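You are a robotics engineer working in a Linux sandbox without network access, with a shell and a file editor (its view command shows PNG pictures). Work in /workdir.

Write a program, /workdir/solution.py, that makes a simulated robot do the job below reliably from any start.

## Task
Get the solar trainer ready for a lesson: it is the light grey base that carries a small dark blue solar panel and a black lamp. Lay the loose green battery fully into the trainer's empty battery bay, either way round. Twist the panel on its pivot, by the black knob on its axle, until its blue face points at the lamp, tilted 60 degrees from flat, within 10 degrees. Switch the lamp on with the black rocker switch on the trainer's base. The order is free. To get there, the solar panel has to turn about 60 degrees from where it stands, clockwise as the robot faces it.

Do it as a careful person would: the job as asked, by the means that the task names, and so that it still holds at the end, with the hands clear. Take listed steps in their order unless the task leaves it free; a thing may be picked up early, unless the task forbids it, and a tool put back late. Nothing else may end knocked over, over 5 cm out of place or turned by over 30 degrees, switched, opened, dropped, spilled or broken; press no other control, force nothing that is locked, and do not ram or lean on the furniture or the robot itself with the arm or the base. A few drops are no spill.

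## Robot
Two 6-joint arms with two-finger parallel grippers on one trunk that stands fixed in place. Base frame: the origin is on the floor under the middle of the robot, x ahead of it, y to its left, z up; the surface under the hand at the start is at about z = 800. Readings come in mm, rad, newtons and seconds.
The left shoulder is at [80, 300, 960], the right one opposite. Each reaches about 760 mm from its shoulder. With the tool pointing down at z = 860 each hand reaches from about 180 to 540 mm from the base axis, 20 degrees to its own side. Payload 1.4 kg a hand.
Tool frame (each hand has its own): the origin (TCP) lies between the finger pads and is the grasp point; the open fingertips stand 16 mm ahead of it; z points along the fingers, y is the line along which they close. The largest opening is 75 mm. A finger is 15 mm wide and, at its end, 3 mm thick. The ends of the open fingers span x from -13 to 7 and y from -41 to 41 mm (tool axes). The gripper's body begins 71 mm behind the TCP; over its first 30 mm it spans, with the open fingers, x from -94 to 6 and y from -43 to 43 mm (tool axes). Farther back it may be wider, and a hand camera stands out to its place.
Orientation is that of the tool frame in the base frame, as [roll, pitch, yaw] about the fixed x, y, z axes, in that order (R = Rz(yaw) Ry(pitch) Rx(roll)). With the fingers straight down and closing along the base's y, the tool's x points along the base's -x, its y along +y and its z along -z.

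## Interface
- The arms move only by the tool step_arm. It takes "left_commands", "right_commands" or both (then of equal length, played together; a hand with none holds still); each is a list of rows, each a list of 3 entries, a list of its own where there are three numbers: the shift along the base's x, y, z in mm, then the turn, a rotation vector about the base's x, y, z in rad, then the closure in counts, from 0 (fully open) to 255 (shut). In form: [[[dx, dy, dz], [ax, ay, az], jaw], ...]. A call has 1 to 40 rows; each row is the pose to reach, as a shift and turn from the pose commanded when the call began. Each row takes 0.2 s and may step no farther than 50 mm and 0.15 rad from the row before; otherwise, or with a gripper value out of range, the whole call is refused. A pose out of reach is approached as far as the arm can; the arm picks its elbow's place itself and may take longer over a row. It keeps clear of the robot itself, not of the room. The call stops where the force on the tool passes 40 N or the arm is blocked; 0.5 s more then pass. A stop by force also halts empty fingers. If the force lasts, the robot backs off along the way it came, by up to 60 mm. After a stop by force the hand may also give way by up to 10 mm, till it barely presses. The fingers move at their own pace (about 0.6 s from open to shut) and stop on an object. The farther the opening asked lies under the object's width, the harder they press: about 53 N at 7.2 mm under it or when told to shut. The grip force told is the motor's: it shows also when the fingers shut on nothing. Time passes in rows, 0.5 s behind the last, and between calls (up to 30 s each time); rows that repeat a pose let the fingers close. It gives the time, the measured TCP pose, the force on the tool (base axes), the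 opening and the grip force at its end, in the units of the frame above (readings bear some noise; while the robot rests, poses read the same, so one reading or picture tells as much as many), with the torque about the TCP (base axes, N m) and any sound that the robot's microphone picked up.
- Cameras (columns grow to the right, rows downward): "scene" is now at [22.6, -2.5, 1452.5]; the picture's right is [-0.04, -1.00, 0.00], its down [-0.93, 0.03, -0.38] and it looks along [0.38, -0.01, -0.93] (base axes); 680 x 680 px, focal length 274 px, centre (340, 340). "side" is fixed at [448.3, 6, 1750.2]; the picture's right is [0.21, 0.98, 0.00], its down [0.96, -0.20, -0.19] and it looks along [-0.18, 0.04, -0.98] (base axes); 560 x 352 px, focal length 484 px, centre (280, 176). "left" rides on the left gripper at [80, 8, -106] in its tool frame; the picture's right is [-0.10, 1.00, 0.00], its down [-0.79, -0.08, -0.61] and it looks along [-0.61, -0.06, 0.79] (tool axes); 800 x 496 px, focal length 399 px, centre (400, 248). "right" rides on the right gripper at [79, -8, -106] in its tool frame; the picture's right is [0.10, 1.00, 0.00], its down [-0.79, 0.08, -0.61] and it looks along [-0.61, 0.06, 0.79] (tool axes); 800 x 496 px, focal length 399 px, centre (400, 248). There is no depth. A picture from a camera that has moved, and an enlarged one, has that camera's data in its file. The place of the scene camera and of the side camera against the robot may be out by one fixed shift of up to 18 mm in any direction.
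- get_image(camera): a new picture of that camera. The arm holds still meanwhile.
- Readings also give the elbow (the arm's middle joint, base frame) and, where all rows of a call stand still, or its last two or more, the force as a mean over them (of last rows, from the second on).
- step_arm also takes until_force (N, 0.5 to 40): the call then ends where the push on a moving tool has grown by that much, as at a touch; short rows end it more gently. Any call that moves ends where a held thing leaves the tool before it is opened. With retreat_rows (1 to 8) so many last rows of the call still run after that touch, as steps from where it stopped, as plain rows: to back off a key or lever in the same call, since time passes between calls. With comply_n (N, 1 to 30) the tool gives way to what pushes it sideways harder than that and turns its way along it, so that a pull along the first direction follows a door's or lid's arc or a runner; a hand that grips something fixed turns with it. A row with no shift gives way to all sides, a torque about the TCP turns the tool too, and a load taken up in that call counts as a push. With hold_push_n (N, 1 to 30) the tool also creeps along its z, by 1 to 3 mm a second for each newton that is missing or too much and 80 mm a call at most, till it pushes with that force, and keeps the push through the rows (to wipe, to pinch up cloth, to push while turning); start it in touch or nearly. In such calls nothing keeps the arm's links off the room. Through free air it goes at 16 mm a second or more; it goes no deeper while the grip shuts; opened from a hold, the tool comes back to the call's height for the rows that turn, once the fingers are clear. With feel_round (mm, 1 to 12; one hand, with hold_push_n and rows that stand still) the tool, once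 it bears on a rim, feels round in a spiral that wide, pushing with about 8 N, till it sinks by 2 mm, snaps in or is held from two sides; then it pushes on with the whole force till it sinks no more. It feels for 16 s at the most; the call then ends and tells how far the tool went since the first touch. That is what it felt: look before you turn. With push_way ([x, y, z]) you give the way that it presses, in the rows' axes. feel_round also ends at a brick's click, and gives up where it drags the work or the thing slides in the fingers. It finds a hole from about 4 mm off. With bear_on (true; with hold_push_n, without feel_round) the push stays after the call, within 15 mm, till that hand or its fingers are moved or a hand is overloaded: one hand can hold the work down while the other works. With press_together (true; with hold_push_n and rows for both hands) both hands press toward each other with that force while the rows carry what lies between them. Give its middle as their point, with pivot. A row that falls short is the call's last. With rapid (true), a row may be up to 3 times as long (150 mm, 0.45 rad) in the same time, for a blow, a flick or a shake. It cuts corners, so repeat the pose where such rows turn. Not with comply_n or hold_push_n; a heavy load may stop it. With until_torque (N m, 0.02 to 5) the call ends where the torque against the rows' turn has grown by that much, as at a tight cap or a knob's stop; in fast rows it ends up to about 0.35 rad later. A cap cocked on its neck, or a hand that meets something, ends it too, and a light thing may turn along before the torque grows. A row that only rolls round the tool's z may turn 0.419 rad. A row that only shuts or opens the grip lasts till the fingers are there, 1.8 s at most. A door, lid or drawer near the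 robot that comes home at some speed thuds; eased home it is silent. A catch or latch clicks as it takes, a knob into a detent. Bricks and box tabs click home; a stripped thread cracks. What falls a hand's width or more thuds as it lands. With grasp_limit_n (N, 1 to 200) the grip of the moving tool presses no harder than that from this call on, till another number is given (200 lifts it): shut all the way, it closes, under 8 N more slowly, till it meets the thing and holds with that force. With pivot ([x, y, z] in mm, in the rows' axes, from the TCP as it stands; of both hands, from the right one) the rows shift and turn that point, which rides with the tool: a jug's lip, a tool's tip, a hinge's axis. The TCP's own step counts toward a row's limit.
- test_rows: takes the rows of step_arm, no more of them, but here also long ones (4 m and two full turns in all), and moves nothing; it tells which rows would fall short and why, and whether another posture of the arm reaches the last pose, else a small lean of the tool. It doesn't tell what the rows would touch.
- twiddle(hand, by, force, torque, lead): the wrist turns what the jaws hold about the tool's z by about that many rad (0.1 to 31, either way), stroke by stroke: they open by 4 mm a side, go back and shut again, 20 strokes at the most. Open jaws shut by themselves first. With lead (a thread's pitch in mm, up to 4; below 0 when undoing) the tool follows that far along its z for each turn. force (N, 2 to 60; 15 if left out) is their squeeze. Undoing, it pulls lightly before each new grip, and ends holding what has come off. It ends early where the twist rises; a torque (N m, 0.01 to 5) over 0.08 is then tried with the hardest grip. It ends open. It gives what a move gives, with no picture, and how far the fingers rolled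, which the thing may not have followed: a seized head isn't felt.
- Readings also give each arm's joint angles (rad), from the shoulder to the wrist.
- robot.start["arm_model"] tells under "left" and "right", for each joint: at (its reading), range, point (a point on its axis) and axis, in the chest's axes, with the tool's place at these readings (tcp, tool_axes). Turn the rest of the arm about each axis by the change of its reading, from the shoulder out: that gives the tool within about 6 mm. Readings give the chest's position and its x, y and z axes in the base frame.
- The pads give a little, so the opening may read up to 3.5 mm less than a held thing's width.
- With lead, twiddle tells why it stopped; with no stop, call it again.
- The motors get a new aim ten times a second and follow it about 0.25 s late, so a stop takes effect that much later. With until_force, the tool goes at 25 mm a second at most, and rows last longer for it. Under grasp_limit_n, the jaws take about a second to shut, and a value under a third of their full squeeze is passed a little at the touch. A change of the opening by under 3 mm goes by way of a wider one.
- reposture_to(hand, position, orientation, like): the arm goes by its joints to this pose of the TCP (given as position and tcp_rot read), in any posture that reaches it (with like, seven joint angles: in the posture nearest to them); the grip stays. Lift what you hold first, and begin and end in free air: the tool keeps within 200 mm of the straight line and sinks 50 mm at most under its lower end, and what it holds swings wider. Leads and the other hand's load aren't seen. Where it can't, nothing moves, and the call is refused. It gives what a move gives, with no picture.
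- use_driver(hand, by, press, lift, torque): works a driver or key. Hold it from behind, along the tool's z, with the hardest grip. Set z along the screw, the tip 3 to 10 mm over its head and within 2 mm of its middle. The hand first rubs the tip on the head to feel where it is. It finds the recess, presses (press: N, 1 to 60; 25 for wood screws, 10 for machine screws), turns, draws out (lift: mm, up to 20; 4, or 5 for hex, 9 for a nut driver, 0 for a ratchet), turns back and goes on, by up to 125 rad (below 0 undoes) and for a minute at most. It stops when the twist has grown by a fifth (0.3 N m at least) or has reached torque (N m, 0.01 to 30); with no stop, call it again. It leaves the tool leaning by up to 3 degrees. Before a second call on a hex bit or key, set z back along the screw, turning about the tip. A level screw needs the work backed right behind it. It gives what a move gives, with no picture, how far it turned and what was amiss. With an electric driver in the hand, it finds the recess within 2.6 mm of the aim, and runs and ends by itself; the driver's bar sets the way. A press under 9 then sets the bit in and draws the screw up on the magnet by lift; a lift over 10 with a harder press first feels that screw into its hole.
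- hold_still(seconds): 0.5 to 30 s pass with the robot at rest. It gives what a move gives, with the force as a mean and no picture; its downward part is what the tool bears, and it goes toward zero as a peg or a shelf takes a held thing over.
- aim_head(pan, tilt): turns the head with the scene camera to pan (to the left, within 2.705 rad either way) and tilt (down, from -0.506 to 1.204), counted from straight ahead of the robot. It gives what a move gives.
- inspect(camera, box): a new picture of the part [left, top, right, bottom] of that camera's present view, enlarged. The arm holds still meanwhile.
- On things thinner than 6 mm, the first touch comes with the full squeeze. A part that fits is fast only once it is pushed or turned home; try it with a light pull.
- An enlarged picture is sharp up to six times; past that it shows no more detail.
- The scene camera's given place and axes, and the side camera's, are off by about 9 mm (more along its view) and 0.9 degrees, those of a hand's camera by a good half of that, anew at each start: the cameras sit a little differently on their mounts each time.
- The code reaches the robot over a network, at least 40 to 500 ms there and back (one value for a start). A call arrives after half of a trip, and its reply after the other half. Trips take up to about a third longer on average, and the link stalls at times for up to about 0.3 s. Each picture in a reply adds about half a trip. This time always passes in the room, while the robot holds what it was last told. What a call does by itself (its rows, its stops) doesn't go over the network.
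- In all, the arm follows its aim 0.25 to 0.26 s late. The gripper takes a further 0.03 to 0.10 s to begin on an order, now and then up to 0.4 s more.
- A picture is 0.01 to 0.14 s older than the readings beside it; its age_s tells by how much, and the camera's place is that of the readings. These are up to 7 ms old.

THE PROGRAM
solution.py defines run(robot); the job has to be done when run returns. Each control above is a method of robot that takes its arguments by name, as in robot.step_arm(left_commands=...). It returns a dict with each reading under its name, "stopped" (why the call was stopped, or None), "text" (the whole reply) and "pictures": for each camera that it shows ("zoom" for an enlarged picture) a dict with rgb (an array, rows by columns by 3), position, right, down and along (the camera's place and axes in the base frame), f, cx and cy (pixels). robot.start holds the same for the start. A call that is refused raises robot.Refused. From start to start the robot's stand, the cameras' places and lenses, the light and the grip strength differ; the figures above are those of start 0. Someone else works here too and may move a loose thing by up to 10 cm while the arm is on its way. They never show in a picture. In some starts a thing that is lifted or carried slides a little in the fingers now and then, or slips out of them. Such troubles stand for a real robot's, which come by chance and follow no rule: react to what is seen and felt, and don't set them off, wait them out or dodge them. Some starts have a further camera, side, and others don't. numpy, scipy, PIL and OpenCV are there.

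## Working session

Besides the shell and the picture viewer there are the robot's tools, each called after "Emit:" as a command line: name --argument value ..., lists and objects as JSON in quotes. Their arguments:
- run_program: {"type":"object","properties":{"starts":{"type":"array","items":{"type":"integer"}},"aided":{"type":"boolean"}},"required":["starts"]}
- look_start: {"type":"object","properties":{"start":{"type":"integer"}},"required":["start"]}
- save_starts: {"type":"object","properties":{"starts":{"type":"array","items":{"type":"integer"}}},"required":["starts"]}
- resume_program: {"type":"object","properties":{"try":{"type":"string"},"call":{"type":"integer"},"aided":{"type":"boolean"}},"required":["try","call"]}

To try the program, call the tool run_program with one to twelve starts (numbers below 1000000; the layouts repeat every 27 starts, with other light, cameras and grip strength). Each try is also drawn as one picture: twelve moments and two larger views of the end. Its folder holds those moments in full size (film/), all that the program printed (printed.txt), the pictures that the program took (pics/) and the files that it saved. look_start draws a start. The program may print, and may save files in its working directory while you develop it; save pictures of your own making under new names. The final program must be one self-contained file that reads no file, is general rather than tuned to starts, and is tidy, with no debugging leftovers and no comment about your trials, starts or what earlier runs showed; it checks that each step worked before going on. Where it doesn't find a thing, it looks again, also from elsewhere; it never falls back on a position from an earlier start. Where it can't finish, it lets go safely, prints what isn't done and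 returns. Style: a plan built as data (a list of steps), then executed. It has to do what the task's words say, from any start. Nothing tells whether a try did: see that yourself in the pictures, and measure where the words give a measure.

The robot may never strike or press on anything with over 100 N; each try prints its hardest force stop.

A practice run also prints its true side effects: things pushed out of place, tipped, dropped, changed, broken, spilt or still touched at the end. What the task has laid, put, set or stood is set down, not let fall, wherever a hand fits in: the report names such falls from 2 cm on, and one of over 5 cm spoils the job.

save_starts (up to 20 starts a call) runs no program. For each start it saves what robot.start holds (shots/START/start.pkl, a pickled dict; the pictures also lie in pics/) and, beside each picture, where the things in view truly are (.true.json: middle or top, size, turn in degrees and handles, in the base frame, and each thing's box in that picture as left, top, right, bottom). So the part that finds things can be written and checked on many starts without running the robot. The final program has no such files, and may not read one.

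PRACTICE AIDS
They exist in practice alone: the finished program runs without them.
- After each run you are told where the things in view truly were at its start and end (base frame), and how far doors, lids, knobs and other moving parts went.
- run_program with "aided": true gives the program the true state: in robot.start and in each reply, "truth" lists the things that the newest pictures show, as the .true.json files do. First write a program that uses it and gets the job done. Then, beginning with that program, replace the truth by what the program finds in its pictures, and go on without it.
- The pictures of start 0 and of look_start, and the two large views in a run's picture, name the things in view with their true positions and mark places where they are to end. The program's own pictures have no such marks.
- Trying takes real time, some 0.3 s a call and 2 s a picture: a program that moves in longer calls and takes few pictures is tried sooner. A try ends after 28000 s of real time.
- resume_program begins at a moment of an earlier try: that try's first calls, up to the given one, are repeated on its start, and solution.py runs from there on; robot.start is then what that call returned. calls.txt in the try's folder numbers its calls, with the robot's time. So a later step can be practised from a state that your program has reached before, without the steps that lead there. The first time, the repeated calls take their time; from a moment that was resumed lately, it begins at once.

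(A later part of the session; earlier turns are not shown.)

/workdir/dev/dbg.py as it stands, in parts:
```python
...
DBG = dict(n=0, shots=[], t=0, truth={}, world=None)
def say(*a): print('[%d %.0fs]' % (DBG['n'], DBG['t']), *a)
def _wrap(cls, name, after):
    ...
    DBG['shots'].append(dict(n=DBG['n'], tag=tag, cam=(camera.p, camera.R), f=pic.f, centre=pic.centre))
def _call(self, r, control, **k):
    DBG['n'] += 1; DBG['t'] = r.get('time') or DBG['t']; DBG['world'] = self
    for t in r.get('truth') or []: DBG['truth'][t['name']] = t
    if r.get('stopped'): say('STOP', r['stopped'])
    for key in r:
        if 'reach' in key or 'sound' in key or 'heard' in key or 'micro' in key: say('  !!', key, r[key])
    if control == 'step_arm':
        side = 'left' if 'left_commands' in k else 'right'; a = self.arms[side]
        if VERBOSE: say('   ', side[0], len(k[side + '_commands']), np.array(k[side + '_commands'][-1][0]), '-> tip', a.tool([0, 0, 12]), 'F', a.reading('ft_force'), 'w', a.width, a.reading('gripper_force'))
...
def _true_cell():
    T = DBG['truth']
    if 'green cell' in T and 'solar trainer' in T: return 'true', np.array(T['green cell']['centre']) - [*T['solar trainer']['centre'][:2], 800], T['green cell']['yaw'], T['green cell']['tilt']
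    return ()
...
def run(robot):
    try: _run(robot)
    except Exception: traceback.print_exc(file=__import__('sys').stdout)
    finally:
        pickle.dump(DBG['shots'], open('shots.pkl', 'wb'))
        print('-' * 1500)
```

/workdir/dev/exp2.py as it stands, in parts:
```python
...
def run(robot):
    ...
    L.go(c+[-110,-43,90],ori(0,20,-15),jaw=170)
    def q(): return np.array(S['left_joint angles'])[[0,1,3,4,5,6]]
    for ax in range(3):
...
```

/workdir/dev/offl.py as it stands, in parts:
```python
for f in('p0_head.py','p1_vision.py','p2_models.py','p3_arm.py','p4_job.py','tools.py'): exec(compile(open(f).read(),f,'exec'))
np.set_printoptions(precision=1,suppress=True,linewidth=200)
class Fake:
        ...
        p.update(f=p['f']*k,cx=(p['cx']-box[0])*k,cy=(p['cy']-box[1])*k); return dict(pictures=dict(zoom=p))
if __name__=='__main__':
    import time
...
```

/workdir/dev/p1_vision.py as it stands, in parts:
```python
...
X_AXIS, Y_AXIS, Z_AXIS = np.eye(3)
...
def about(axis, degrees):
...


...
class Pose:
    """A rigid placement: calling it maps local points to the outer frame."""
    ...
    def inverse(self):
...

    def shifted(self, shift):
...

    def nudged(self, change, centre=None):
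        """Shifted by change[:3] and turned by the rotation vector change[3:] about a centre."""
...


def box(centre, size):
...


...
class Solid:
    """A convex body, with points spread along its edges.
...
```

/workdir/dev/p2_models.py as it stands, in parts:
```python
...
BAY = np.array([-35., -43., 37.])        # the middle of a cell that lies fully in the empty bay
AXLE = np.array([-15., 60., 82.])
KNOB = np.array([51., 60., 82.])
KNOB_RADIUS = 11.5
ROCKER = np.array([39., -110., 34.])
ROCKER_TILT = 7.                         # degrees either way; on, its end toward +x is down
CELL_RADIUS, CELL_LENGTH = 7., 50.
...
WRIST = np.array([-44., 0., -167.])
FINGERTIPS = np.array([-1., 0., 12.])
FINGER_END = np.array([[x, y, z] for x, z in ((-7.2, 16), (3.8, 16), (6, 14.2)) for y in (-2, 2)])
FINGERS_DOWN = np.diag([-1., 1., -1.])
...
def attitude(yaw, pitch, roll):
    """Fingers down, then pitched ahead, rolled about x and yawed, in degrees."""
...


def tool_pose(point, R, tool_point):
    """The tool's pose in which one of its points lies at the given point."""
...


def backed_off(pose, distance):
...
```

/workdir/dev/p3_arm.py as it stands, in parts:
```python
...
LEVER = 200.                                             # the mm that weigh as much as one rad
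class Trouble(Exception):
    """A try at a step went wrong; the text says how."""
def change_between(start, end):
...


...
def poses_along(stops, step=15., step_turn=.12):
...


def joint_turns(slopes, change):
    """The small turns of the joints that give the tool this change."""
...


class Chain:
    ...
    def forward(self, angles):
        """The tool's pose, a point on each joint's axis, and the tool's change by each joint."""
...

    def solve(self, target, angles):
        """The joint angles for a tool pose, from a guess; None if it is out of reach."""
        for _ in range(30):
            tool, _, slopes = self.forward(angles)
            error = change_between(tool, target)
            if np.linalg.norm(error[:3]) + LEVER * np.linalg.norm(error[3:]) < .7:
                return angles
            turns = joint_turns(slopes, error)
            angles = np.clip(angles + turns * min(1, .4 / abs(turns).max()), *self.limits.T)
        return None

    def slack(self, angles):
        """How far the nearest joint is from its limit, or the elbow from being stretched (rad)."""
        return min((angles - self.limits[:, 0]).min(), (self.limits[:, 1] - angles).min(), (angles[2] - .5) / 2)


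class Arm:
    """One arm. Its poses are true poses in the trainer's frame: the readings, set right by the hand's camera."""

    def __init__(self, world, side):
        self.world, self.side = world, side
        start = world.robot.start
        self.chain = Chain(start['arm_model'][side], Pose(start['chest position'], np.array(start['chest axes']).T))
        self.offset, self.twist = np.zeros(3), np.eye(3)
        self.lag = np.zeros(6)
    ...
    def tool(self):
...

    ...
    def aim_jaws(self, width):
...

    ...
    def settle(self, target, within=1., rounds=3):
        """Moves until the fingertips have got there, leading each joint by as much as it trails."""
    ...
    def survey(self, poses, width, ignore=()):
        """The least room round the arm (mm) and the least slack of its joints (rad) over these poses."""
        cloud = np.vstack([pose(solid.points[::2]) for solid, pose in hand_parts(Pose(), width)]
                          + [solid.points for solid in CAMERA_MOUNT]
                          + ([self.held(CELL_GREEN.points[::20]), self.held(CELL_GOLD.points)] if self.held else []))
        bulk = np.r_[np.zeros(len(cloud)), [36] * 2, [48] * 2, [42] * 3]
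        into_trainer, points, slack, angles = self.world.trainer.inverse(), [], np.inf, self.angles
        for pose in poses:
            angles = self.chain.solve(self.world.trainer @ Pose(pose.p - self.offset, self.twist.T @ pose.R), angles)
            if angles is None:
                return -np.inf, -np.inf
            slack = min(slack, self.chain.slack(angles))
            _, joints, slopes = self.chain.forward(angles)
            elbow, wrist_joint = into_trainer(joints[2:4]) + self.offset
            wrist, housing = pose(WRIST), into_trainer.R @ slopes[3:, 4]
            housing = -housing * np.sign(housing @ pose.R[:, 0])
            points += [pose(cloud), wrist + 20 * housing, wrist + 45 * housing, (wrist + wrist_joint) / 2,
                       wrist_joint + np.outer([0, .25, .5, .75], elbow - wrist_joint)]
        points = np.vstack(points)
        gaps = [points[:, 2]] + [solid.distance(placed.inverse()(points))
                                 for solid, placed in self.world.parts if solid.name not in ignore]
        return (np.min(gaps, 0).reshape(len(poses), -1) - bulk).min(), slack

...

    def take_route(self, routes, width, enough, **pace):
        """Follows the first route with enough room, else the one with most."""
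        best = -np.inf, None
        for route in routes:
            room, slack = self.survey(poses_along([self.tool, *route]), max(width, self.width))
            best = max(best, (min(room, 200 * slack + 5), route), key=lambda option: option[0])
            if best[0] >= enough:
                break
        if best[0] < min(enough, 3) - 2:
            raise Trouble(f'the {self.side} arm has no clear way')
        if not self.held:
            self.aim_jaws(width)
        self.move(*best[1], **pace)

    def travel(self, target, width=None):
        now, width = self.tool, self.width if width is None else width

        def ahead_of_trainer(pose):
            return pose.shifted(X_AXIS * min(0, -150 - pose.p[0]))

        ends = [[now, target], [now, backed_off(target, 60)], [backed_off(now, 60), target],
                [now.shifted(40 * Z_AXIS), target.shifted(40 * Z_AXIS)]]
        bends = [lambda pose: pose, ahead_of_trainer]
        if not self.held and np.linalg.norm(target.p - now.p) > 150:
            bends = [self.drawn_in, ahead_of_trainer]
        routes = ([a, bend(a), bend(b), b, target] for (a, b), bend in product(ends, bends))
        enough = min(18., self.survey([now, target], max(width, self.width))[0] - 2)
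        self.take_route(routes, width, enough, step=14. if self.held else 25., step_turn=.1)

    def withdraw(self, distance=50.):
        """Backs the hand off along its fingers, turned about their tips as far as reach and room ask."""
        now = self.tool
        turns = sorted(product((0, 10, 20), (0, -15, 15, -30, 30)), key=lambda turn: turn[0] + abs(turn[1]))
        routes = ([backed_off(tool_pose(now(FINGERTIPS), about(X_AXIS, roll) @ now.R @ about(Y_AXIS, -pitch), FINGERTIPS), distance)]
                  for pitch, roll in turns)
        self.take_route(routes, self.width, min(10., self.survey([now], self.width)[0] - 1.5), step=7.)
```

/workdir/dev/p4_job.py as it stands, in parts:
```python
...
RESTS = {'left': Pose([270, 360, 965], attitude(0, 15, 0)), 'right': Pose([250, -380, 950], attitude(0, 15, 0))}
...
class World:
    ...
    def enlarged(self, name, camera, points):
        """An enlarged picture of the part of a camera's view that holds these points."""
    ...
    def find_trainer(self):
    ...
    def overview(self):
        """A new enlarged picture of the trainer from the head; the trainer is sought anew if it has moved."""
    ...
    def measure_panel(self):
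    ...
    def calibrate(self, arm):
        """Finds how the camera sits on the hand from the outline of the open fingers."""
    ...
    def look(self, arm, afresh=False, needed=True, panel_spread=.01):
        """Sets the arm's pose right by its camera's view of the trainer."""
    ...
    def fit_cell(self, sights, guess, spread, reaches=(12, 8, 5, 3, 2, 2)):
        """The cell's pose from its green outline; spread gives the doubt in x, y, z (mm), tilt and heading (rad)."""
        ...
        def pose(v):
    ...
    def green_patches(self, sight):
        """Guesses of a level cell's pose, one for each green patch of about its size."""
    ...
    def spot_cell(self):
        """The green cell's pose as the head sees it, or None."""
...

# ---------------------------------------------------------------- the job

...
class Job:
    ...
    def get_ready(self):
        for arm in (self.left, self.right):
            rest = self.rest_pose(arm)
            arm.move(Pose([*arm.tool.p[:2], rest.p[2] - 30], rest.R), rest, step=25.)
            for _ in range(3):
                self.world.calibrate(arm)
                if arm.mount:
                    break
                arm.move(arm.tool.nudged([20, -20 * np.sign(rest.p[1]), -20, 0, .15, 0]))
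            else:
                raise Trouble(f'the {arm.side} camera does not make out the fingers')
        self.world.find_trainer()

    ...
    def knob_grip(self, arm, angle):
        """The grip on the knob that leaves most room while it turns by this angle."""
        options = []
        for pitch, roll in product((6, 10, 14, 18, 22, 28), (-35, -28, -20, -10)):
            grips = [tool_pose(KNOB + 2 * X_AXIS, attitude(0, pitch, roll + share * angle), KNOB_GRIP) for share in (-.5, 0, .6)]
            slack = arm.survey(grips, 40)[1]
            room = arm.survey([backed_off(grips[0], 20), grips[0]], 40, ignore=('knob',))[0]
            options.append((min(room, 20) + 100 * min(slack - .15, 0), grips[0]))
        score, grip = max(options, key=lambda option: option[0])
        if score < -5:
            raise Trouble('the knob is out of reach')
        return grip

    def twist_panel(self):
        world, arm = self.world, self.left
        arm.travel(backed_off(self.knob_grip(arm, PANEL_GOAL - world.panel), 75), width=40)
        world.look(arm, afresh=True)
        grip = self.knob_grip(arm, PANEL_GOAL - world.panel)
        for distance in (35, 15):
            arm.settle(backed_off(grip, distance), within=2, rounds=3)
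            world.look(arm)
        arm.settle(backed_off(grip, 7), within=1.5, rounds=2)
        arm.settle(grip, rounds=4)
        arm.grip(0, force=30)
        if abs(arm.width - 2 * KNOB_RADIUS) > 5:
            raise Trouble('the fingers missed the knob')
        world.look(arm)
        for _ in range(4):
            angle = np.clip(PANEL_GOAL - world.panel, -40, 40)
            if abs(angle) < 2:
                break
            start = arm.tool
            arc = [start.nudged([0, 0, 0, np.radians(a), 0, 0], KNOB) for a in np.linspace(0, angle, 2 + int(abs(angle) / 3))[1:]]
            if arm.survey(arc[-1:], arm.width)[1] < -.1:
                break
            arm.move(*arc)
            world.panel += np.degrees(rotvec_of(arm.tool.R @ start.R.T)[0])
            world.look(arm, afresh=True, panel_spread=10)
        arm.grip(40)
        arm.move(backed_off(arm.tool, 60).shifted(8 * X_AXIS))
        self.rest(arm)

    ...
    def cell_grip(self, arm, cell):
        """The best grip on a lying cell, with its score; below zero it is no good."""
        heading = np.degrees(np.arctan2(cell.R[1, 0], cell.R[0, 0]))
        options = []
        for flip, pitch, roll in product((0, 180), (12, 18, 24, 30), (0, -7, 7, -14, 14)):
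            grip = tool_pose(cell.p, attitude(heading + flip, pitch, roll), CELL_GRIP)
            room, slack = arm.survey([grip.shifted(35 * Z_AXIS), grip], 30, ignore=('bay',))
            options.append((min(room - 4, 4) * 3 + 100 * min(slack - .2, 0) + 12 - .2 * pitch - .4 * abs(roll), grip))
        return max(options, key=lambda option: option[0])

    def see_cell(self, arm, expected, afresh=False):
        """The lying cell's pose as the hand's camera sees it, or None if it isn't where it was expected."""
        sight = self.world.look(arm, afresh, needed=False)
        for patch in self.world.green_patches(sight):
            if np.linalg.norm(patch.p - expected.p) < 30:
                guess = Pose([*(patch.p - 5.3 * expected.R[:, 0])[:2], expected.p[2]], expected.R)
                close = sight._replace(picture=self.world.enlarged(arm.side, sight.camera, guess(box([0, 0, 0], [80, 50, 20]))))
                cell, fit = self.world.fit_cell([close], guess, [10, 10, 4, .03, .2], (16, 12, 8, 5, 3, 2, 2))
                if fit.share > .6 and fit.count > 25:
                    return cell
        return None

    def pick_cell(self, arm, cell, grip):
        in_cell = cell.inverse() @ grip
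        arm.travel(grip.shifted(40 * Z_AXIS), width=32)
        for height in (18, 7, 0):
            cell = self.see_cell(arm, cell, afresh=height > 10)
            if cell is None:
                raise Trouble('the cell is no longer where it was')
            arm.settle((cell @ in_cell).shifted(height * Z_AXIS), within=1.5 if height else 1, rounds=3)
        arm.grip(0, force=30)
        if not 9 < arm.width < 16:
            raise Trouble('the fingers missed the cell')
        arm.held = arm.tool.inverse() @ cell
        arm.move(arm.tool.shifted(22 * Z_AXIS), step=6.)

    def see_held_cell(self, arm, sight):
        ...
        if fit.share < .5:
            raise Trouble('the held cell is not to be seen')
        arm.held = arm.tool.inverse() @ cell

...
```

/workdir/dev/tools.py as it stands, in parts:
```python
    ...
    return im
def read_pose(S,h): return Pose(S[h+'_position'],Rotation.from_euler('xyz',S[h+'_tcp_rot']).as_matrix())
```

```bash
cd /workdir/dev && python - <<'EOF'
s=open('p4_job.py').read()
i=s.index('# ---------------------------------------------------------------- the job')
open('p4_world.py','w').write(s[:i])
EOF
mv p4_job.py old_job.py
cat > p5_job.py <<'EOF'
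# ---------------------------------------------------------------- the job

PANEL_GOAL = 60.
KNOB_GRIP = np.array([1., 0., 9.])       # the tool point that grips the knob's axis
CELL_GRIP = np.array([-1., 0., 11.])     # the tool point that grips the cell's axis
BAY_LEAN = -17.                          # degrees that the hand leans away from the lamp over the bay
BAY_DIP = 14.                            # degrees that the cell's far end dips as it goes in


def heading_of(pose):
    return np.degrees(np.arctan2(pose.R[1, 0], pose.R[0, 0]))


def lowest_tip(tool, width):
    return min(tool(FINGER_END + side * width / 2 * Y_AXIS)[:, 2].min() for side in (-1, 1))


def raised_to(tool, width, height):
    """The pose, lifted as far as the fingertips need to stay above this height."""
    return tool.shifted(max(0, height - lowest_tip(tool, width)) * Z_AXIS)


class Job:
    def __init__(self, robot):
        self.world = World(robot)
        self.left, self.right = self.world.arms['left'], self.world.arms['right']

    def rest_pose(self, arm):
        return self.world.trainer.inverse() @ RESTS[arm.side]

    def rest(self, arm):
        arm.travel(self.rest_pose(arm))

    def get_ready(self):
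        for arm in (self.left, self.right):
            rest = self.rest_pose(arm)
            arm.move(Pose([*arm.tool.p[:2], rest.p[2] - 30], rest.R), rest, step=25.)
            for _ in range(3):
                self.world.calibrate(arm)
                if arm.mount:
                    break
                arm.move(arm.tool.nudged([20, -20 * np.sign(rest.p[1]), -20, 0, .15, 0]))
            else:
                raise Trouble(f'the {arm.side} camera does not make out the fingers')
        self.world.find_trainer()

    # ---- the panel

    def panel_is_set(self):
        return abs(self.world.measure_panel() - PANEL_GOAL) < 5

    def knob_grip(self, arm, angle):
        """The grip on the knob that leaves most room while it turns by this angle."""
        options = []
        for pitch, roll in product((6, 9, 12, 15, 18, 24), (-42, -34, -26, -18)):
            grips = [tool_pose(KNOB + 4.5 * X_AXIS, attitude(0, pitch, roll + share * angle), KNOB_GRIP) for share in (-.5, 0, .55)]
            slack = arm.survey(grips + [backed_off(grips[0], 40)], 40)[1]
            room = min(arm.survey(grips[:1], width, ignore=('knob',))[0] for width in (2 * KNOB_RADIUS, 40))
            options.append((min(room, 12) + 60 * min(slack - .15, 0), grips[0]))
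        score, grip = max(options, key=lambda option: option[0])
        if score < -5:
            raise Trouble('the knob is out of reach')
        return grip

    def twist_panel(self):
        world, arm = self.world, self.left
        arm.travel(backed_off(self.knob_grip(arm, PANEL_GOAL - world.panel), 70).shifted(15 * Z_AXIS), width=40)
        world.look(arm, afresh=True)
        grip = self.knob_grip(arm, PANEL_GOAL - world.panel)
        for distance in (35, 15):
            arm.settle(backed_off(grip, distance), within=2)
            world.look(arm)
        arm.settle(grip, within=1.5)
        arm.grip(0, force=30)
        if abs(arm.width - 2 * KNOB_RADIUS) > 5:
            raise Trouble('the fingers missed the knob')
        world.look(arm)
        for _ in range(4):
            angle = np.clip(PANEL_GOAL - world.panel, -40, 40)
            if abs(angle) < 2:
                break
            start = arm.tool
            arc = [start.nudged([0, 0, 0, np.radians(a), 0, 0], KNOB) for a in np.linspace(0, angle, 2 + int(abs(angle) / 3))[1:]]
            arc = [pose for pose in arc if arm.survey([pose], arm.width)[1] > 0]
            if not arc:
                break
            arm.move(*arc)
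            world.panel += np.degrees(change_between(start, arm.tool)[3])
            world.look(arm, afresh=True, panel_spread=10)
        arm.grip(40)
        arm.withdraw()
        self.rest(arm)

    # ---- the cell

    def cell_grip(self, arm, cell):
        """The best grip on a lying cell, with its score; below zero it is no good."""
        options = []
        for flip, pitch, roll in product((0, 180), (27, 34, 21), (0, -6, 6, -12, 12)):
            deep = tool_pose(cell.p, attitude(heading_of(cell) + flip, pitch, roll), CELL_GRIP)
            grip = raised_to(deep, 28, cell.p[2] - CELL_RADIUS)
            slack = arm.survey([grip.shifted(40 * Z_AXIS), grip], 28)[1]
            room = arm.survey([grip.shifted(height * Z_AXIS) for height in (35, 20, 10)], 28)[0]
            options.append((10 + 3 * min(room - 9, 0) + 60 * min(slack - .2, 0) - .15 * abs(pitch - 27) - .4 * abs(roll), grip))
        return max(options, key=lambda option: option[0])

    def see_cell(self, arm, expected, afresh=False):
        """The lying cell's pose as the hand's camera sees it, or None if it isn't where it was expected."""
        sight = self.world.look(arm, afresh, needed=False)
        for patch in self.world.green_patches(sight):
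            if np.linalg.norm(patch.p - expected.p) < 30:
                guess = Pose([*(patch.p - 5.3 * expected.R[:, 0])[:2], expected.p[2]], expected.R)
                close = sight._replace(picture=self.world.enlarged(arm.side, sight.camera, guess(box([0, 0, 0], [80, 50, 20]))))
                cell, fit = self.world.fit_cell([close], guess, [10, 10, 4, .03 if guess.p[2] < 20 else .12, .2], (16, 12, 8, 5, 3, 2, 2))
                if fit.share > .6 and fit.count > 25:
                    return cell
        return None

    def pick_cell(self, arm, cell, grip):
        in_cell = cell.inverse() @ grip
        arm.travel(grip.shifted(40 * Z_AXIS), width=28)
        for height in (18, 7, 0):
            cell = self.see_cell(arm, cell, afresh=height > 10)
            if cell is None:
                raise Trouble('the cell is no longer where it was')
            arm.settle((cell @ in_cell).shifted(height * Z_AXIS), within=1.5, rounds=2)
        arm.grip(0, force=30)
        if not 9 < arm.width < 16:
            raise Trouble('the fingers missed the cell')
        arm.held = arm.tool.inverse() @ cell
        arm.settle(arm.tool.shifted(20 * Z_AXIS), rounds=1)

    def see_held_cell(self, arm, sight):
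        guess = arm.tool @ arm.held
        close = sight._replace(picture=self.world.enlarged(arm.side, sight.camera, guess(box([0, 0, 0], [76, 40, 20]))))
        cell, fit = self.world.fit_cell([close], guess, [4, 2, 3, .1, .03])
        if fit.share < .5:
            raise Trouble('the held cell is not to be seen')
        arm.held = arm.tool.inverse() @ cell

    def bay_pose(self, arm, along, height):
        """The tool's pose that holds the cell with its far end dipped into the bay, shifted along it and up."""
        axis = arm.held.R[:, 0] * -np.sign(arm.held.R[0, 0])
        R = attitude(0, np.degrees(np.arctan2(axis[2], -axis[0])) - BAY_DIP, BAY_LEAN)
        R = about(Z_AXIS, -np.degrees(np.arctan2((R @ axis)[1], (R @ axis)[0]))) @ R
        dipped = tool_pose(BAY + [0, 0, 1.5 + CELL_LENGTH / 2 * np.sin(np.radians(BAY_DIP))], R, arm.held.p)
        return raised_to(dipped, 18, BAY_RIM + .5).shifted([along, 0, height])

    def lay_cell(self):
        world, arm = self.world, self.left
        cell = world.spot_cell()
        if cell is None:
            raise Trouble('the cell is not to be seen')
        score, grip = self.cell_grip(arm, cell)
        self.pick_cell(arm, cell, grip)
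        arm.travel(self.bay_pose(arm, -95, 12))
        self.see_held_cell(arm, world.look(arm, afresh=True))
        for along, height, within in ((-90, 14, 4), (-3, 14, 2), (-3, 6, 1.2), (-3, 0, 1.5)):
            arm.settle(self.bay_pose(arm, along, height), within, rounds=3 if height else 2)
            self.see_held_cell(arm, world.look(arm))
        arm.settle(self.bay_pose(arm, 3, 0), within=1.5, rounds=2)
        self.see_held_cell(arm, world.look(arm))
        arm.grip(20)
        arm.held = None
        arm.withdraw(30)
        self.see_cell(arm, Pose(BAY, cell.R))
        self.rest(arm)

    # ---- the lamp

    def press_switch(self):
        world, arm = self.world, self.right
        R = attitude(-30, -5, 40)
        heights = FINGER_END @ R[2]
        tip = FINGER_END[heights < heights.min() + 1].mean(0)
        touch = tool_pose(Pose(ROCKER, about(Y_AXIS, -ROCKER_TILT))([8, 0, 4]), R, tip)
        arm.travel(backed_off(touch, 45).shifted(10 * Z_AXIS), width=0)
        world.look(arm, afresh=True)
        for back, height in ((15, 12), (0, 12), (0, 6)):
            arm.settle(backed_off(touch, back).shifted(height * Z_AXIS), within=1.2)
            world.look(arm)
        for depth in (-3, 0, 2, 4, 4, 4):
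            arm.settle(touch.shifted(-depth * Z_AXIS), rounds=1)
        arm.settle(touch.shifted(14 * Z_AXIS), rounds=1)
        arm.move(backed_off(touch, 25).shifted(12 * Z_AXIS), step=6.)
        sight = world.look(arm)
        world.enlarged('right', sight.camera, box(ROCKER, [50, 50, 10]))
        self.rest(arm)


def run(robot):
    job = Job(robot)
    job.get_ready()
    job.panel_is_set()
    job.twist_panel()
    job.panel_is_set()
    job.lay_cell()
    job.world.overview()
    job.press_switch()
    job.panel_is_set()
EOF
sed -i 's/^AXLE = np.array/BAY_RIM = 35.4\nAXLE = np.array/' p2_models.py
sed -i "s/'p4_job.py'/'p4_world.py','p5_job.py'/" offl.py
cat > mk.sh <<'EOF'
#!/bin/bash
cd /workdir/dev; cat p0_head.py p1_vision.py p2_models.py p3_arm.py p4_world.py p5_job.py "$@" > ../solution.py; cd ..; python -c "import solution" && rm -rf __pycache__
EOF
cat > t4.py <<'EOF'
exec(open('offl.py').read().split("if __name__")[0])
def eul(R):
    M=R@FINGERS_DOWN; a=Rotation.from_matrix(M).as_euler('ZXY',True); return np.array([a[0],-a[2],a[1]])
tp=trainer_parts
BAL=[(Solid('bal',box([200,-468,158],[300,220,316])),Pose())]
import time
for n in range(3):
    r=Fake(n); j=Job(r); w=j.world; w.trainer=Pose([*r.T['solar trainer']['centre'][:2],800]); t=time.time()
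    def put(a,pose):
        T=w.trainer@pose; q=a.chain.solve(T,a.angles); full=np.zeros(7); full[a.chain.joints]=q
        w.readings.update({a.side+'_position':T.p,a.side+'_tcp_rot':Rotation.from_matrix(T.R).as_euler('xyz'),a.side+'_joint angles':full,a.side+'_width':75*(1-a.jaw/255)})
    def move(self,*ts,**k):
        global trainer_parts
        path=poses_along([self.tool,*ts]); rm,sl=self.survey(path,75*(1-self.jaw/255))
        trainer_parts=lambda p,r=0:BAL+[]
        pts=self.survey([p for p in path if p.p[2]>-1e9],0)[0]
        trainer_parts=tp
        print('  ',self.side,'room %.1f slack %.0f bal/table %.0f'%(rm,np.degrees(sl),pts),[t.p.round().tolist() for i,t in enumerate(ts) if i==0 or np.linalg.norm(t.p-ts[i-1].p)>1],eul(ts[-1].R))
        put(self,ts[-1])
    Arm.move=move
    L,R_=j.left,j.right
    for a in(L,R_): put(a,j.rest_pose(a))
    g=j.knob_grip(L,60); print('knob',eul(g.R),L.survey([g],40,('knob',)),L.survey([g],23,('knob',)))
    L.travel(backed_off(g,70).shifted(15*Z_AXIS),40); w.panel=60; put(L,g.nudged([0,0,0,1.06,0,0],KNOB)); L.withdraw(); j.rest(L)
    c=Pose([-115,-260,7]); s,g=j.cell_grip(L,c); print('cell',s,eul(g.R))
    L.travel(g.shifted(40*Z_AXIS),28); put(L,g.shifted(20*Z_AXIS)); L.held=g.inverse()@c; L.jaw=212
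    L.travel(j.bay_pose(L,-95,12)); L.move(j.bay_pose(L,-3,14)); b=j.bay_pose(L,3,0); print('bay cell',(b@L.held).p); put(L,b); L.held=None; L.jaw=187; L.withdraw(30); j.rest(L)
    R=attitude(-30,-5,40); heights=FINGER_END@R[2]; tip=FINGER_END[heights<heights.min()+1].mean(0)
    touch=tool_pose(Pose(ROCKER,about(Y_AXIS,-ROCKER_TILT))([8,0,4]),R,tip)
    R_.travel(backed_off(touch,45).shifted(10*Z_AXIS),0); R_.move(touch.shifted(12*Z_AXIS)); R_.move(backed_off(touch,25).shifted(12*Z_AXIS)); j.rest(R_)
    print(time.time()-t)
EOF
python t4.py
```

```text
knob [ -0.   6. -56.] (np.float64(10.004322927160487), np.float64(0.34974837238980383)) (np.float64(10.040695033443242), np.float64(0.34974837238980383))
   left room 28.6 slack 7 bal/table 130 [[-180.0, 230.0, 165.0], [-150.0, 125.0, 141.0], [48.0, 125.0, 141.0]] [ -0.   6. -56.]
   left room 6.5 slack 10 bal/table 87 [[50.0, 71.0, 140.0]] [ -0.    6.  -10.3]
   left room 4.3 slack 10 bal/table 123 [[50.0, 71.0, 140.0], [-179.0, 105.0, 140.0], [-180.0, 230.0, 165.0]] [-0. 15.  0.]
cell 10.0 [-0. 27.  0.]
   left room 40.4 slack 17 bal/table 40 [[-180.0, 230.0, 165.0], [-239.0, -41.0, 130.0], [-121.0, -260.0, 56.0]] [-0. 27.  0.]
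   left room 20.0 slack 18 bal/table 20 [[-121.0, -260.0, 36.0], [-134.0, -40.0, 67.0]] [  4.2  13.  -17. ]
   left room 11.1 slack 37 bal/table 46 [[-42.0, -40.0, 69.0]] [  4.2  13.  -17. ]
bay cell [-32.  -43.   44.8]
   left room 10.7 slack 37 bal/table 48 [[-43.0, -32.0, 83.0]] [  4.2  13.  -17. ]
   left room 18.1 slack 27 bal/table 67 [[-43.0, -32.0, 83.0], [-171.0, 24.0, 130.0], [-180.0, 230.0, 165.0]] [-0. 15.  0.]
   right room 22.7 slack 28 bal/table 5 [[-200.0, -510.0, 150.0], [-160.0, -237.0, 143.0], [16.0, -180.0, 143.0], [31.0, -144.0, 97.0]] [-30.  -5.  40.]
   right room 11.7 slack 28 bal/table 41 [[42.0, -117.0, 65.0]] [-30.  -5.  40.]
   right room 21.6 slack 28 bal/table 44 [[36.0, -132.0, 84.0]] [-30.  -5.  40.]
   right room 22.4 slack 29 bal/table 14 [[21.0, -168.0, 129.0], [-161.0, -232.0, 130.0], [-200.0, -510.0, 150.0]] [-0. 15.  0.]
2.923539400100708
knob [  0.  15. -48.] (np.float64(5.378832905966021), np.float64(0.2641171587261545)) (np.float64(5.283481906574053), np.float64(0.2641171587261545))
   left room 33.1 slack 9 bal/table 136 [[-230.0, 180.0, 165.0], [-207.0, 53.0, 148.0], [36.0, 117.0, 148.0]] [  0.  15. -48.]
   left room 5.0 slack 4 bal/table 86 [[41.0, 47.0, 138.0]] [-0.  15.  12.7]
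   left room 8.6 slack 4 bal/table 121 [[41.0, 47.0, 138.0], [-150.0, 47.0, 138.0], [-230.0, 180.0, 165.0]] [-0. 15.  0.]
cell 10.0 [-0. 27.  0.]
   left room 40.4 slack 21 bal/table 40 [[-230.0, 180.0, 165.0], [-260.0, -73.0, 130.0], [-121.0, -260.0, 56.0]] [-0. 27.  0.]
   left room 20.0 slack 23 bal/table 20 [[-121.0, -260.0, 36.0], [-134.0, -40.0, 67.0]] [  4.2  13.  -17. ]
   left room 11.1 slack 32 bal/table 46 [[-42.0, -40.0, 69.0]] [  4.2  13.  -17. ]
bay cell [-32.  -43.   44.8]
   left room 10.7 slack 32 bal/table 48 [[-43.0, -32.0, 83.0]] [  4.2  13.  -17. ]
   left room 18.1 slack 27 bal/table 67 [[-43.0, -32.0, 83.0], [-209.0, 10.0, 130.0], [-230.0, 180.0, 165.0]] [-0. 15.  0.]
   right room 22.7 slack 16 bal/table 5 [[-250.0, -560.0, 150.0], [-215.0, -272.0, 143.0], [16.0, -180.0, 143.0], [31.0, -144.0, 97.0]] [-30.  -5.  40.]
   right room 11.7 slack 12 bal/table 38 [[42.0, -117.0, 65.0]] [-30.  -5.  40.]
   right room 21.6 slack 13 bal/table 41 [[36.0, -132.0, 84.0]] [-30.  -5.  40.]
   right room 22.4 slack 15 bal/table 13 [[21.0, -168.0, 129.0], [-217.0, -268.0, 130.0], [-250.0, -560.0, 150.0]] [-0. 15.  0.]
2.572328805923462
knob [ -0.  15. -64.] (np.float64(3.907529731579615), np.float64(0.36254484927271713)) (np.float64(3.9615859038704), np.float64(0.36254484927271713))
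   left room 19.2 slack 16 bal/table 112 [[-230.0, 230.0, 165.0], [-150.0, 129.0, 131.0], [36.0, 129.0, 131.0]] [ -0.  15. -64.]
   left room 4.0 slack 6 bal/table 86 [[41.0, 63.0, 139.0]] [-0.  15.  -3.3]
   left room 2.0 slack 6 bal/table 123 [[41.0, 63.0, 139.0], [-204.0, 113.0, 139.0], [-230.0, 230.0, 165.0]] [-0. 15.  0.]
cell 8.95 [-0. 34.  0.]
   left room 40.2 slack 15 bal/table 40 [[-230.0, 230.0, 165.0], [-259.0, -35.0, 130.0], [-122.0, -260.0, 56.0]] [-0. 34.  0.]
   left room 20.0 slack 17 bal/table 20 [[-122.0, -260.0, 36.0], [-135.0, -40.0, 67.0]] [  4.2  20.  -17. ]
   left room 11.5 slack 34 bal/table 46 [[-43.0, -40.0, 69.0]] [  4.2  20.  -17. ]
bay cell [-32.  -43.   45.2]
   left room 10.4 slack 34 bal/table 48 [[-48.0, -33.0, 82.0]] [  4.2  20.  -17. ]
   left room 17.4 slack 27 bal/table 66 [[-48.0, -33.0, 82.0], [-199.0, 29.0, 130.0], [-230.0, 230.0, 165.0]] [-0. 15.  0.]
   right room 22.7 slack 20 bal/table 6 [[-250.0, -510.0, 150.0], [-208.0, -244.0, 143.0], [16.0, -180.0, 143.0], [31.0, -144.0, 97.0]] [-30.  -5.  40.]
   right room 11.7 slack 17 bal/table 43 [[42.0, -117.0, 65.0]] [-30.  -5.  40.]
   right room 21.6 slack 18 bal/table 45 [[36.0, -132.0, 84.0]] [-30.  -5.  40.]
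   right room 22.4 slack 19 bal/table 13 [[21.0, -168.0, 129.0], [-209.0, -239.0, 130.0], [-250.0, -510.0, 150.0]] [-0. 15.  0.]
2.628763437271118
```

```bash
cd /workdir/dev && python - <<'EOF'
s=open('p3_arm.py').read()
a=s.index('    def solve(self, target, angles):'); b=s.index('class Arm:')
s=s[:a]+'''    def solve(self, target, angles):
        """The joint angles nearest to a tool pose, from a guess, and their slack (rad).

        The slack is how far the nearest joint is from its limit, or the elbow from being
        stretched; it is below zero where the pose is out of reach.
        """
        for _ in range(20):
            tool, _, slopes = self.forward(angles)
            error = change_between(tool, target)
            miss = np.linalg.norm(error[:3]) / LEVER + np.linalg.norm(error[3:])
            if miss < .004:
                return angles, min(abs(angles[:, None] - self.limits).min(), (angles[2] - .5) / 2)
            turns = joint_turns(slopes, error)
            angles = np.clip(angles + turns * min(1, .4 / abs(turns).max()), *self.limits.T)
        return angles, -miss


'''+s[b:]
s=s.replace('''            angles = self.chain.solve(self.world.trainer @ Pose(pose.p - self.offset, self.twist.T @ pose.R), angles)
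            if angles is None:
                return -np.inf, -np.inf
            slack = min(slack, self.chain.slack(angles))
''','''            angles, here = self.chain.solve(self.world.trainer @ Pose(pose.p - self.offset, self.twist.T @ pose.R), angles)
            slack = min(slack, here)
            if slack < -.1:
                return -100., slack
''')
a=s.index('    def take_route('); b=s.index('    def travel(')
s=s[:a]+'''    def take_route(self, routes, width, enough, end_room=None, **pace):
        """Follows the first route with enough room and slack, else the one that comes nearest."""
        options, widest = [], max(width, self.width)
        for route in routes:
            room, slack = self.survey(poses_along([self.tool, *route]), widest)
            margin = min(room - enough, 100 * (slack - .06))
            if end_room:
                margin = min(margin, (self.survey(route[-1:], widest)[0] - end_room) / 4)
            options.append((margin, room, route))
            if margin >= 0:
                break
        _, room, route = max(options, key=lambda option: option[0])
        if room < max(-20, min(enough, 3) - 3):
            raise Trouble(f'the {self.side} arm has no clear way')
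        if not self.held:
            self.aim_jaws(width)
        self.move(*route, **pace)

'''+s[b:]
a=s.index('    def withdraw(')
s=s[:a]+'''    def withdraw(self):
        """Backs the hand off along its fingers, turned about their tips as far as reach and room ask."""
        now = self.tool
        ways = sorted(product((40, 60, 80), (0, 10, 20), (0, -15, 15, -30, 30)), key=lambda way: np.abs(way) @ [.2, 1, 1])
        routes = ([backed_off(tool_pose(now(FINGERTIPS), about(X_AXIS, roll) @ now.R @ about(Y_AXIS, -pitch), FINGERTIPS), distance)]
                  for distance, pitch, roll in ways)
        self.take_route(routes, self.width, min(10., self.survey([now], self.width)[0] - 1.5), end_room=16., step=7.)


'''
open('p3_arm.py','w').write(s)
s=open('p5_job.py').read()
s=s.replace('arm.withdraw(30)','arm.withdraw()')
s=s.replace('''        arm.travel(backed_off(touch, 45).shifted(10 * Z_AXIS), width=0)
        world.look(arm, afresh=True)
        for back, height in ((15, 12), (0, 12), (0, 6)):''','''        beside = tool_pose(touch(WRIST) + [-25, -15, 75], attitude(-15, 5, 15), WRIST)
        arm.travel(beside, width=0)
        world.look(arm, afresh=True)
        for back, height in ((25, 14), (0, 12), (0, 6)):''')
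s=s.replace('''box(ROCKER, [50, 50, 10]))
''','''box(ROCKER, [50, 50, 10]))
        arm.move(beside)
''')
open('p5_job.py','w').write(s)
s=open('t4.py').read()
s=s.replace("q=a.chain.solve(T,a.angles);","q=a.chain.solve(T,a.angles)[0];").replace('withdraw(30)','withdraw()')
s=s.replace("R_.travel(backed_off(touch,45).shifted(10*Z_AXIS),0);","bs=tool_pose(touch(WRIST) + [-25, -15, 75], attitude(-15, 5, 15), WRIST);R_.travel(bs,0); R_.move(backed_off(touch,25).shifted(14*Z_AXIS));").replace("; j.rest(R_)","; R_.move(bs); j.rest(R_)")
open('t4.py','w').write(s)
EOF
python t4.py | sed 's/np.float64//g; s/\.0\b//g'
```

```text
knob [ -0.   6. -56.] ((10.004322927160487), (0.34974837238980383)) ((10.040695033443242), (0.34974837238980383))
   left room 28.6 slack 7 bal/table 130 [[-180, 230, 165], [-150, 125, 141], [48, 125, 141]] [ -0.   6. -56.]
   left room 6.5 slack 11 bal/table 85 [[37, 37, 144]] [-0.  16.  19.7]
   left room 21.4 slack 12 bal/table 128 [[37, 37, 144], [-150, 37, 144], [-180, 230, 165]] [-0. 15.  0.]
cell 10 [-0. 27.  0.]
   left room 40.4 slack 17 bal/table 40 [[-180, 230, 165], [-239, -41, 130], [-121, -260, 56]] [-0. 27.  0.]
   left room 20 slack 18 bal/table 20 [[-121, -260, 36], [-134, -40, 67]] [  4.2  13.  -17. ]
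   left room 11.1 slack 37 bal/table 46 [[-42, -40, 69]] [  4.2  13.  -17. ]
bay cell [-32.  -43.   44.8]
   left room 13.9 slack 37 bal/table 51 [[-45, -29, 92]] [  4.2  13.  -17. ]
   left room 17.5 slack 27 bal/table 76 [[-45, -29, 92], [-171, 25, 130], [-180, 230, 165]] [-0. 15.  0.]
   right room 24.4 slack 25 bal/table 37 [[-200, -510, 150], [-187, -283, 130], [-2, -202, 88]] [-15.   5.  15.]
   right room 16.8 slack 25 bal/table 44 [[36, -132, 86]] [-30.  -5.  40.]
   right room 11.7 slack 28 bal/table 51 [[42, -117, 65]] [-30.  -5.  40.]
   right room 21.6 slack 28 bal/table 44 [[36, -132, 84]] [-30.  -5.  40.]
   right room 17.3 slack 25 bal/table 44 [[-2, -202, 88]] [-15.   5.  15.]
   right room 24.4 slack 25 bal/table 37 [[-2, -202, 88], [-187, -283, 130], [-200, -510, 150]] [-0. 15.  0.]
2.202784776687622
knob [  0.  15. -48.] ((5.378832905966021), (0.2641171587261545)) ((5.283481906574053), (0.2641171587261545))
   left room 33.1 slack 9 bal/table 136 [[-230, 180, 165], [-207, 53, 148], [36, 117, 148]] [  0.  15. -48.]
   left room 4.5 slack 6 bal/table 87 [[33, 64, 168]] [-0.  15.  -2.3]
   left room 26.6 slack 5 bal/table 149 [[33, 64, 168], [-201, 88, 168], [-230, 180, 165]] [-0. 15.  0.]
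cell 10 [-0. 27.  0.]
   left room 40.4 slack 21 bal/table 40 [[-230, 180, 165], [-260, -73, 130], [-121, -260, 56]] [-0. 27.  0.]
   left room 20 slack 23 bal/table 20 [[-121, -260, 36], [-134, -40, 67]] [  4.2  13.  -17. ]
   left room 11.1 slack 32 bal/table 46 [[-42, -40, 69]] [  4.2  13.  -17. ]
bay cell [-32.  -43.   44.8]
   left room 13.9 slack 31 bal/table 51 [[-45, -29, 92]] [  4.2  13.  -17. ]
   left room 17.5 slack 27 bal/table 76 [[-45, -29, 92], [-209, 11, 130], [-230, 180, 165]] [-0. 15.  0.]
   right room 24.4 slack 7 bal/table 35 [[-250, -560, 150], [-242, -323, 130], [-2, -202, 88]] [-15.   5.  15.]
   right room 16.8 slack 8 bal/table 41 [[36, -132, 86]] [-30.  -5.  40.]
   right room 11.7 slack 12 bal/table 48 [[42, -117, 65]] [-30.  -5.  40.]
   right room 21.6 slack 13 bal/table 41 [[36, -132, 84]] [-30.  -5.  40.]
   right room 17.3 slack 7 bal/table 41 [[-2, -202, 88]] [-15.   5.  15.]
   right room 24.4 slack 7 bal/table 35 [[-2, -202, 88], [-242, -323, 130], [-250, -560, 150]] [-0. 15.  0.]
1.739520788192749
knob [ -0.  15. -64.] ((3.907529731579615), (0.36254484927271713)) ((3.9615859038704), (0.36254484927271713))
   left room 19.2 slack 16 bal/table 112 [[-230, 230, 165], [-150, 129, 131], [36, 129, 131]] [ -0.  15. -64.]
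   left room 3.9 slack 10 bal/table 87 [[33, 88, 164]] [ -0.   15.  -18.3]
   left room 24.7 slack 10 bal/table 148 [[33, 88, 164], [-200, 102, 164], [-230, 230, 165]] [-0. 15.  0.]
cell 8.95 [-0. 34.  0.]
   left room 40.2 slack 15 bal/table 40 [[-230, 230, 165], [-259, -35, 130], [-122, -260, 56]] [-0. 34.  0.]
   left room 20 slack 17 bal/table 20 [[-122, -260, 36], [-135, -40, 67]] [  4.2  20.  -17. ]
   left room 11.5 slack 34 bal/table 46 [[-43, -40, 69]] [  4.2  20.  -17. ]
bay cell [-32.  -43.   45.2]
   left room 14.9 slack 35 bal/table 52 [[-59, -25, 109]] [  4.2  20.  -17. ]
   left room 26.9 slack 27 bal/table 93 [[-59, -25, 109], [-198, 31, 130], [-230, 230, 165]] [-0. 15.  0.]
   right room 24.4 slack 14 bal/table 39 [[-250, -510, 150], [-233, -292, 130], [-2, -202, 88]] [-15.   5.  15.]
   right room 16.8 slack 14 bal/table 45 [[36, -132, 86]] [-30.  -5.  40.]
   right room 11.7 slack 17 bal/table 51 [[42, -117, 65]] [-30.  -5.  40.]
   right room 21.6 slack 18 bal/table 45 [[36, -132, 84]] [-30.  -5.  40.]
   right room 17.3 slack 14 bal/table 45 [[-2, -202, 88]] [-15.   5.  15.]
   right room 24.4 slack 14 bal/table 39 [[-2, -202, 88], [-233, -292, 130], [-250, -510, 150]] [-0. 15.  0.]
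1.7855327129364014
```

```bash
cd /workdir/dev && python - <<'EOF'
s=open('dbg.py').read()
s=s.replace("def say(*a): print('[%d %.0fs]' % (DBG['n'], DBG['t']), *a)","LOG = []\ndef say(*a): LOG.append(' '.join(str(x) for x in ('[%d %.0fs]' % (DBG['n'], DBG['t']), *a)))")
s=s.replace("    except Exception: traceback.print_exc(file=__import__('sys').stdout)","    except Exception: say(traceback.format_exc()); print(traceback.format_exc()[-300:])")
s=s.replace("        print('-' * 1500)","        open('log.txt', 'w').write('\\n'.join(LOG) + '\\n')")
s=s.replace("if 'reach' in key or 'sound' in key or 'heard' in key or 'micro' in key: say('  !!', key, r[key])","if key not in KNOWN and not key.startswith(('left_', 'right_')): say('  !!', key, str(r[key])[:200])")
s=s.replace("def _call(","KNOWN = ('time', 'stopped', 'text', 'pictures', 'truth', 'chest position', 'chest axes', 'head pan, tilt')\ndef _call(")
open('dbg.py','w').write(s)
EOF
./mk.sh dbg.py
```

```text
(no output)
```

Emit:
run_program --starts '[0,1]' --aided true

```text
start 0: the program ran to its end; ended at 63 s after 41 calls; force stops 0; side effects: none; picture: runs/008_start0/film.png
truly, at the start (base frame, mm): green cell middle [335.0, -130.0, 807.0], turned -90.0 degrees; solar trainer right cell bay top [415.0, 87.0, 830.0], turned 90.0 degrees; solar panel middle [445.0, 190.0, 882.0], turned to 0.0 degrees (shut 0.0, open 80.0); solar trainer lamp switch middle [489.0, 20.0, 835.0], turned to -7.0 degrees (shut -7.0, open 7.0); distance sensor middle [428.0, 358.0, 811.0], turned 89.0 degrees; servo middle [431.0, 426.0, 825.0], turned 92.0 degrees; rover kit tray middle [440.0, 470.0, 815.0], turned 90.0 degrees; solar trainer middle [450.0, 130.0, 896.0], turned 90.0 degrees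; robot wheel middle [492.0, 454.0, 816.0], turned 89.0 degrees; motor driver module middle [418.0, 490.0, 809.0], turned 91.0 degrees; small motor middle [504.0, 514.0, 812.0], turned 90.0 degrees; red cell middle [415.0, 53.0, 837.0], turned -90.0 degrees; small motor middle [503.0, 553.0, 812.0], turned 90.0 degrees; lab balance side door middle [630.0, -229.0, 992.0], slid to 0.0 (shut 0.0, open 108.0); purple cell middle [767.0, 124.0, 837.0], turned -90.0 degrees; stepper motor middle [690.0, -130.0, 828.0], turned 105.0 degrees
truly, at the end (base frame, mm): green cell middle [335.0, -130.0, 807.0], turned -90.0 degrees; solar trainer right cell bay top [415.0, 87.0, 830.0], turned 90.0 degrees; solar panel middle [445.0, 190.0, 882.0], turned to 59.8 degrees (shut 0.0, open 80.0); solar trainer lamp switch middle [489.0, 20.0, 835.0], turned to -7.0 degrees (shut -7.0, open 7.0); red cell middle [415.0, 53.0, 837.0], turned -90.0 degrees; solar trainer middle [450.0, 130.0, 896.0], turned 90.0 degrees; lab balance side door middle [630.0, -229.0, 992.0], slid to 0.0 (shut 0.0, open 108.0); stepper motor middle [690.0, -130.0, 828.0], turned 105.0 degrees; heat sink middle [770.0, -50.0, 814.0], turned 90.0 degrees
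truly, parts that move: solar panel turns from 0 (shut) to 80 (open) degrees: 0 at the start, 0 to 59.8 on the way, 59.8 at the end; solar trainer lamp switch turns from -7 (shut) to 7 (open) degrees: -7 at the start, -7 to -7 on the way, -7 at the end; lab balance side door slides from 0 (shut) to 108 (open) mm: 0 at the start, 0 to 0 on the way, 0 at the end; dynamo crank turns from 0 (shut) to 360 (open) degrees: 0 at the start, 0 to 0 on the way, 0 at the end
y_cell()
    ~~~~~~~~~~~~^^
  File "solution.py", line 922, in lay_cell
    self.pick_cell(arm, cell, grip)
    ~~~~~~~~~~~~~~^^^^^^^^^^^^^^^^^
  File "solution.py", line 892, in pick_cell
    raise Trouble('the cell is no longer where it was')
<run_path>.Trouble: the cell is no longer where it was

start 1: the program ran to its end; ended at 58 s after 38 calls; force stops 0; side effects: none; picture: runs/008_start1/film.png
truly, at the start (base frame, mm): green cell middle [385.0, -80.0, 807.0], turned -90.0 degrees; solar trainer right cell bay top [465.0, 137.0, 830.0], turned 90.0 degrees; solar panel middle [495.0, 240.0, 882.0], turned to 0.0 degrees (shut 0.0, open 80.0); solar trainer lamp switch middle [539.0, 70.0, 835.0], turned to -7.0 degrees (shut -7.0, open 7.0); distance sensor middle [478.0, 408.0, 811.0], turned 89.0 degrees; solar trainer middle [500.0, 180.0, 896.0], turned 90.0 degrees; servo middle [481.0, 476.0, 825.0], turned 92.0 degrees; red cell middle [465.0, 103.0, 837.0], turned -90.0 degrees; rover kit tray middle [490.0, 520.0, 815.0], turned 90.0 degrees; motor driver module middle [468.0, 540.0, 809.0], turned 91.0 degrees; robot wheel middle [542.0, 504.0, 816.0], turned 89.0 degrees; small motor middle [554.0, 564.0, 812.0], turned 90.0 degrees; small motor middle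 [553.0, 603.0, 812.0], turned 90.0 degrees; lab balance side door middle [680.0, -179.0, 992.0], slid to 0.0 (shut 0.0, open 108.0); purple cell middle [817.0, 174.0, 837.0], turned -90.0 degrees
truly, at the end (base frame, mm): green cell middle [385.0, -80.0, 807.0], turned -90.0 degrees; solar trainer right cell bay top [465.0, 137.0, 830.0], turned 90.0 degrees; solar panel middle [495.0, 240.0, 882.0], turned to 60.8 degrees (shut 0.0, open 80.0); solar trainer lamp switch middle [539.0, 70.0, 835.0], turned to -7.0 degrees (shut -7.0, open 7.0); red cell middle [465.0, 103.0, 837.0], turned -90.0 degrees; solar trainer middle [500.0, 180.0, 896.0], turned 90.0 degrees; lab balance side door middle [680.0, -179.0, 992.0], slid to 0.0 (shut 0.0, open 108.0); stepper motor middle [740.0, -80.0, 828.0], turned 105.0 degrees; heat sink middle [820.0, 0.0, 814.0], turned 90.0 degrees
truly, parts that move: solar panel turns from 0 (shut) to 80 (open) degrees: 0 at the start, 0 to 60.8 on the way, 60.8 at the end; solar trainer lamp switch turns from -7 (shut) to 7 (open) degrees: -7 at the start, -7 to -7 on the way, -7 at the end; lab balance side door slides from 0 (shut) to 108 (open) mm: 0 at the start, 0 to 0 on the way, 0 at the end; dynamo crank turns from 0 (shut) to 360 (open) degrees: 0 at the start, 0 to 0 on the way, 0 at the end; logic trainer power switch turns from -7 (shut) to 7 (open) degrees: -7 at the start, -7 to -7 on the way, -7 at the end
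y_cell()
    ~~~~~~~~~~~~^^
  File "solution.py", line 922, in lay_cell
    self.pick_cell(arm, cell, grip)
    ~~~~~~~~~~~~~~^^^^^^^^^^^^^^^^^
  File "solution.py", line 892, in pick_cell
    raise Trouble('the cell is no longer where it was')
<run_path>.Trouble: the cell is no longer where it was
```

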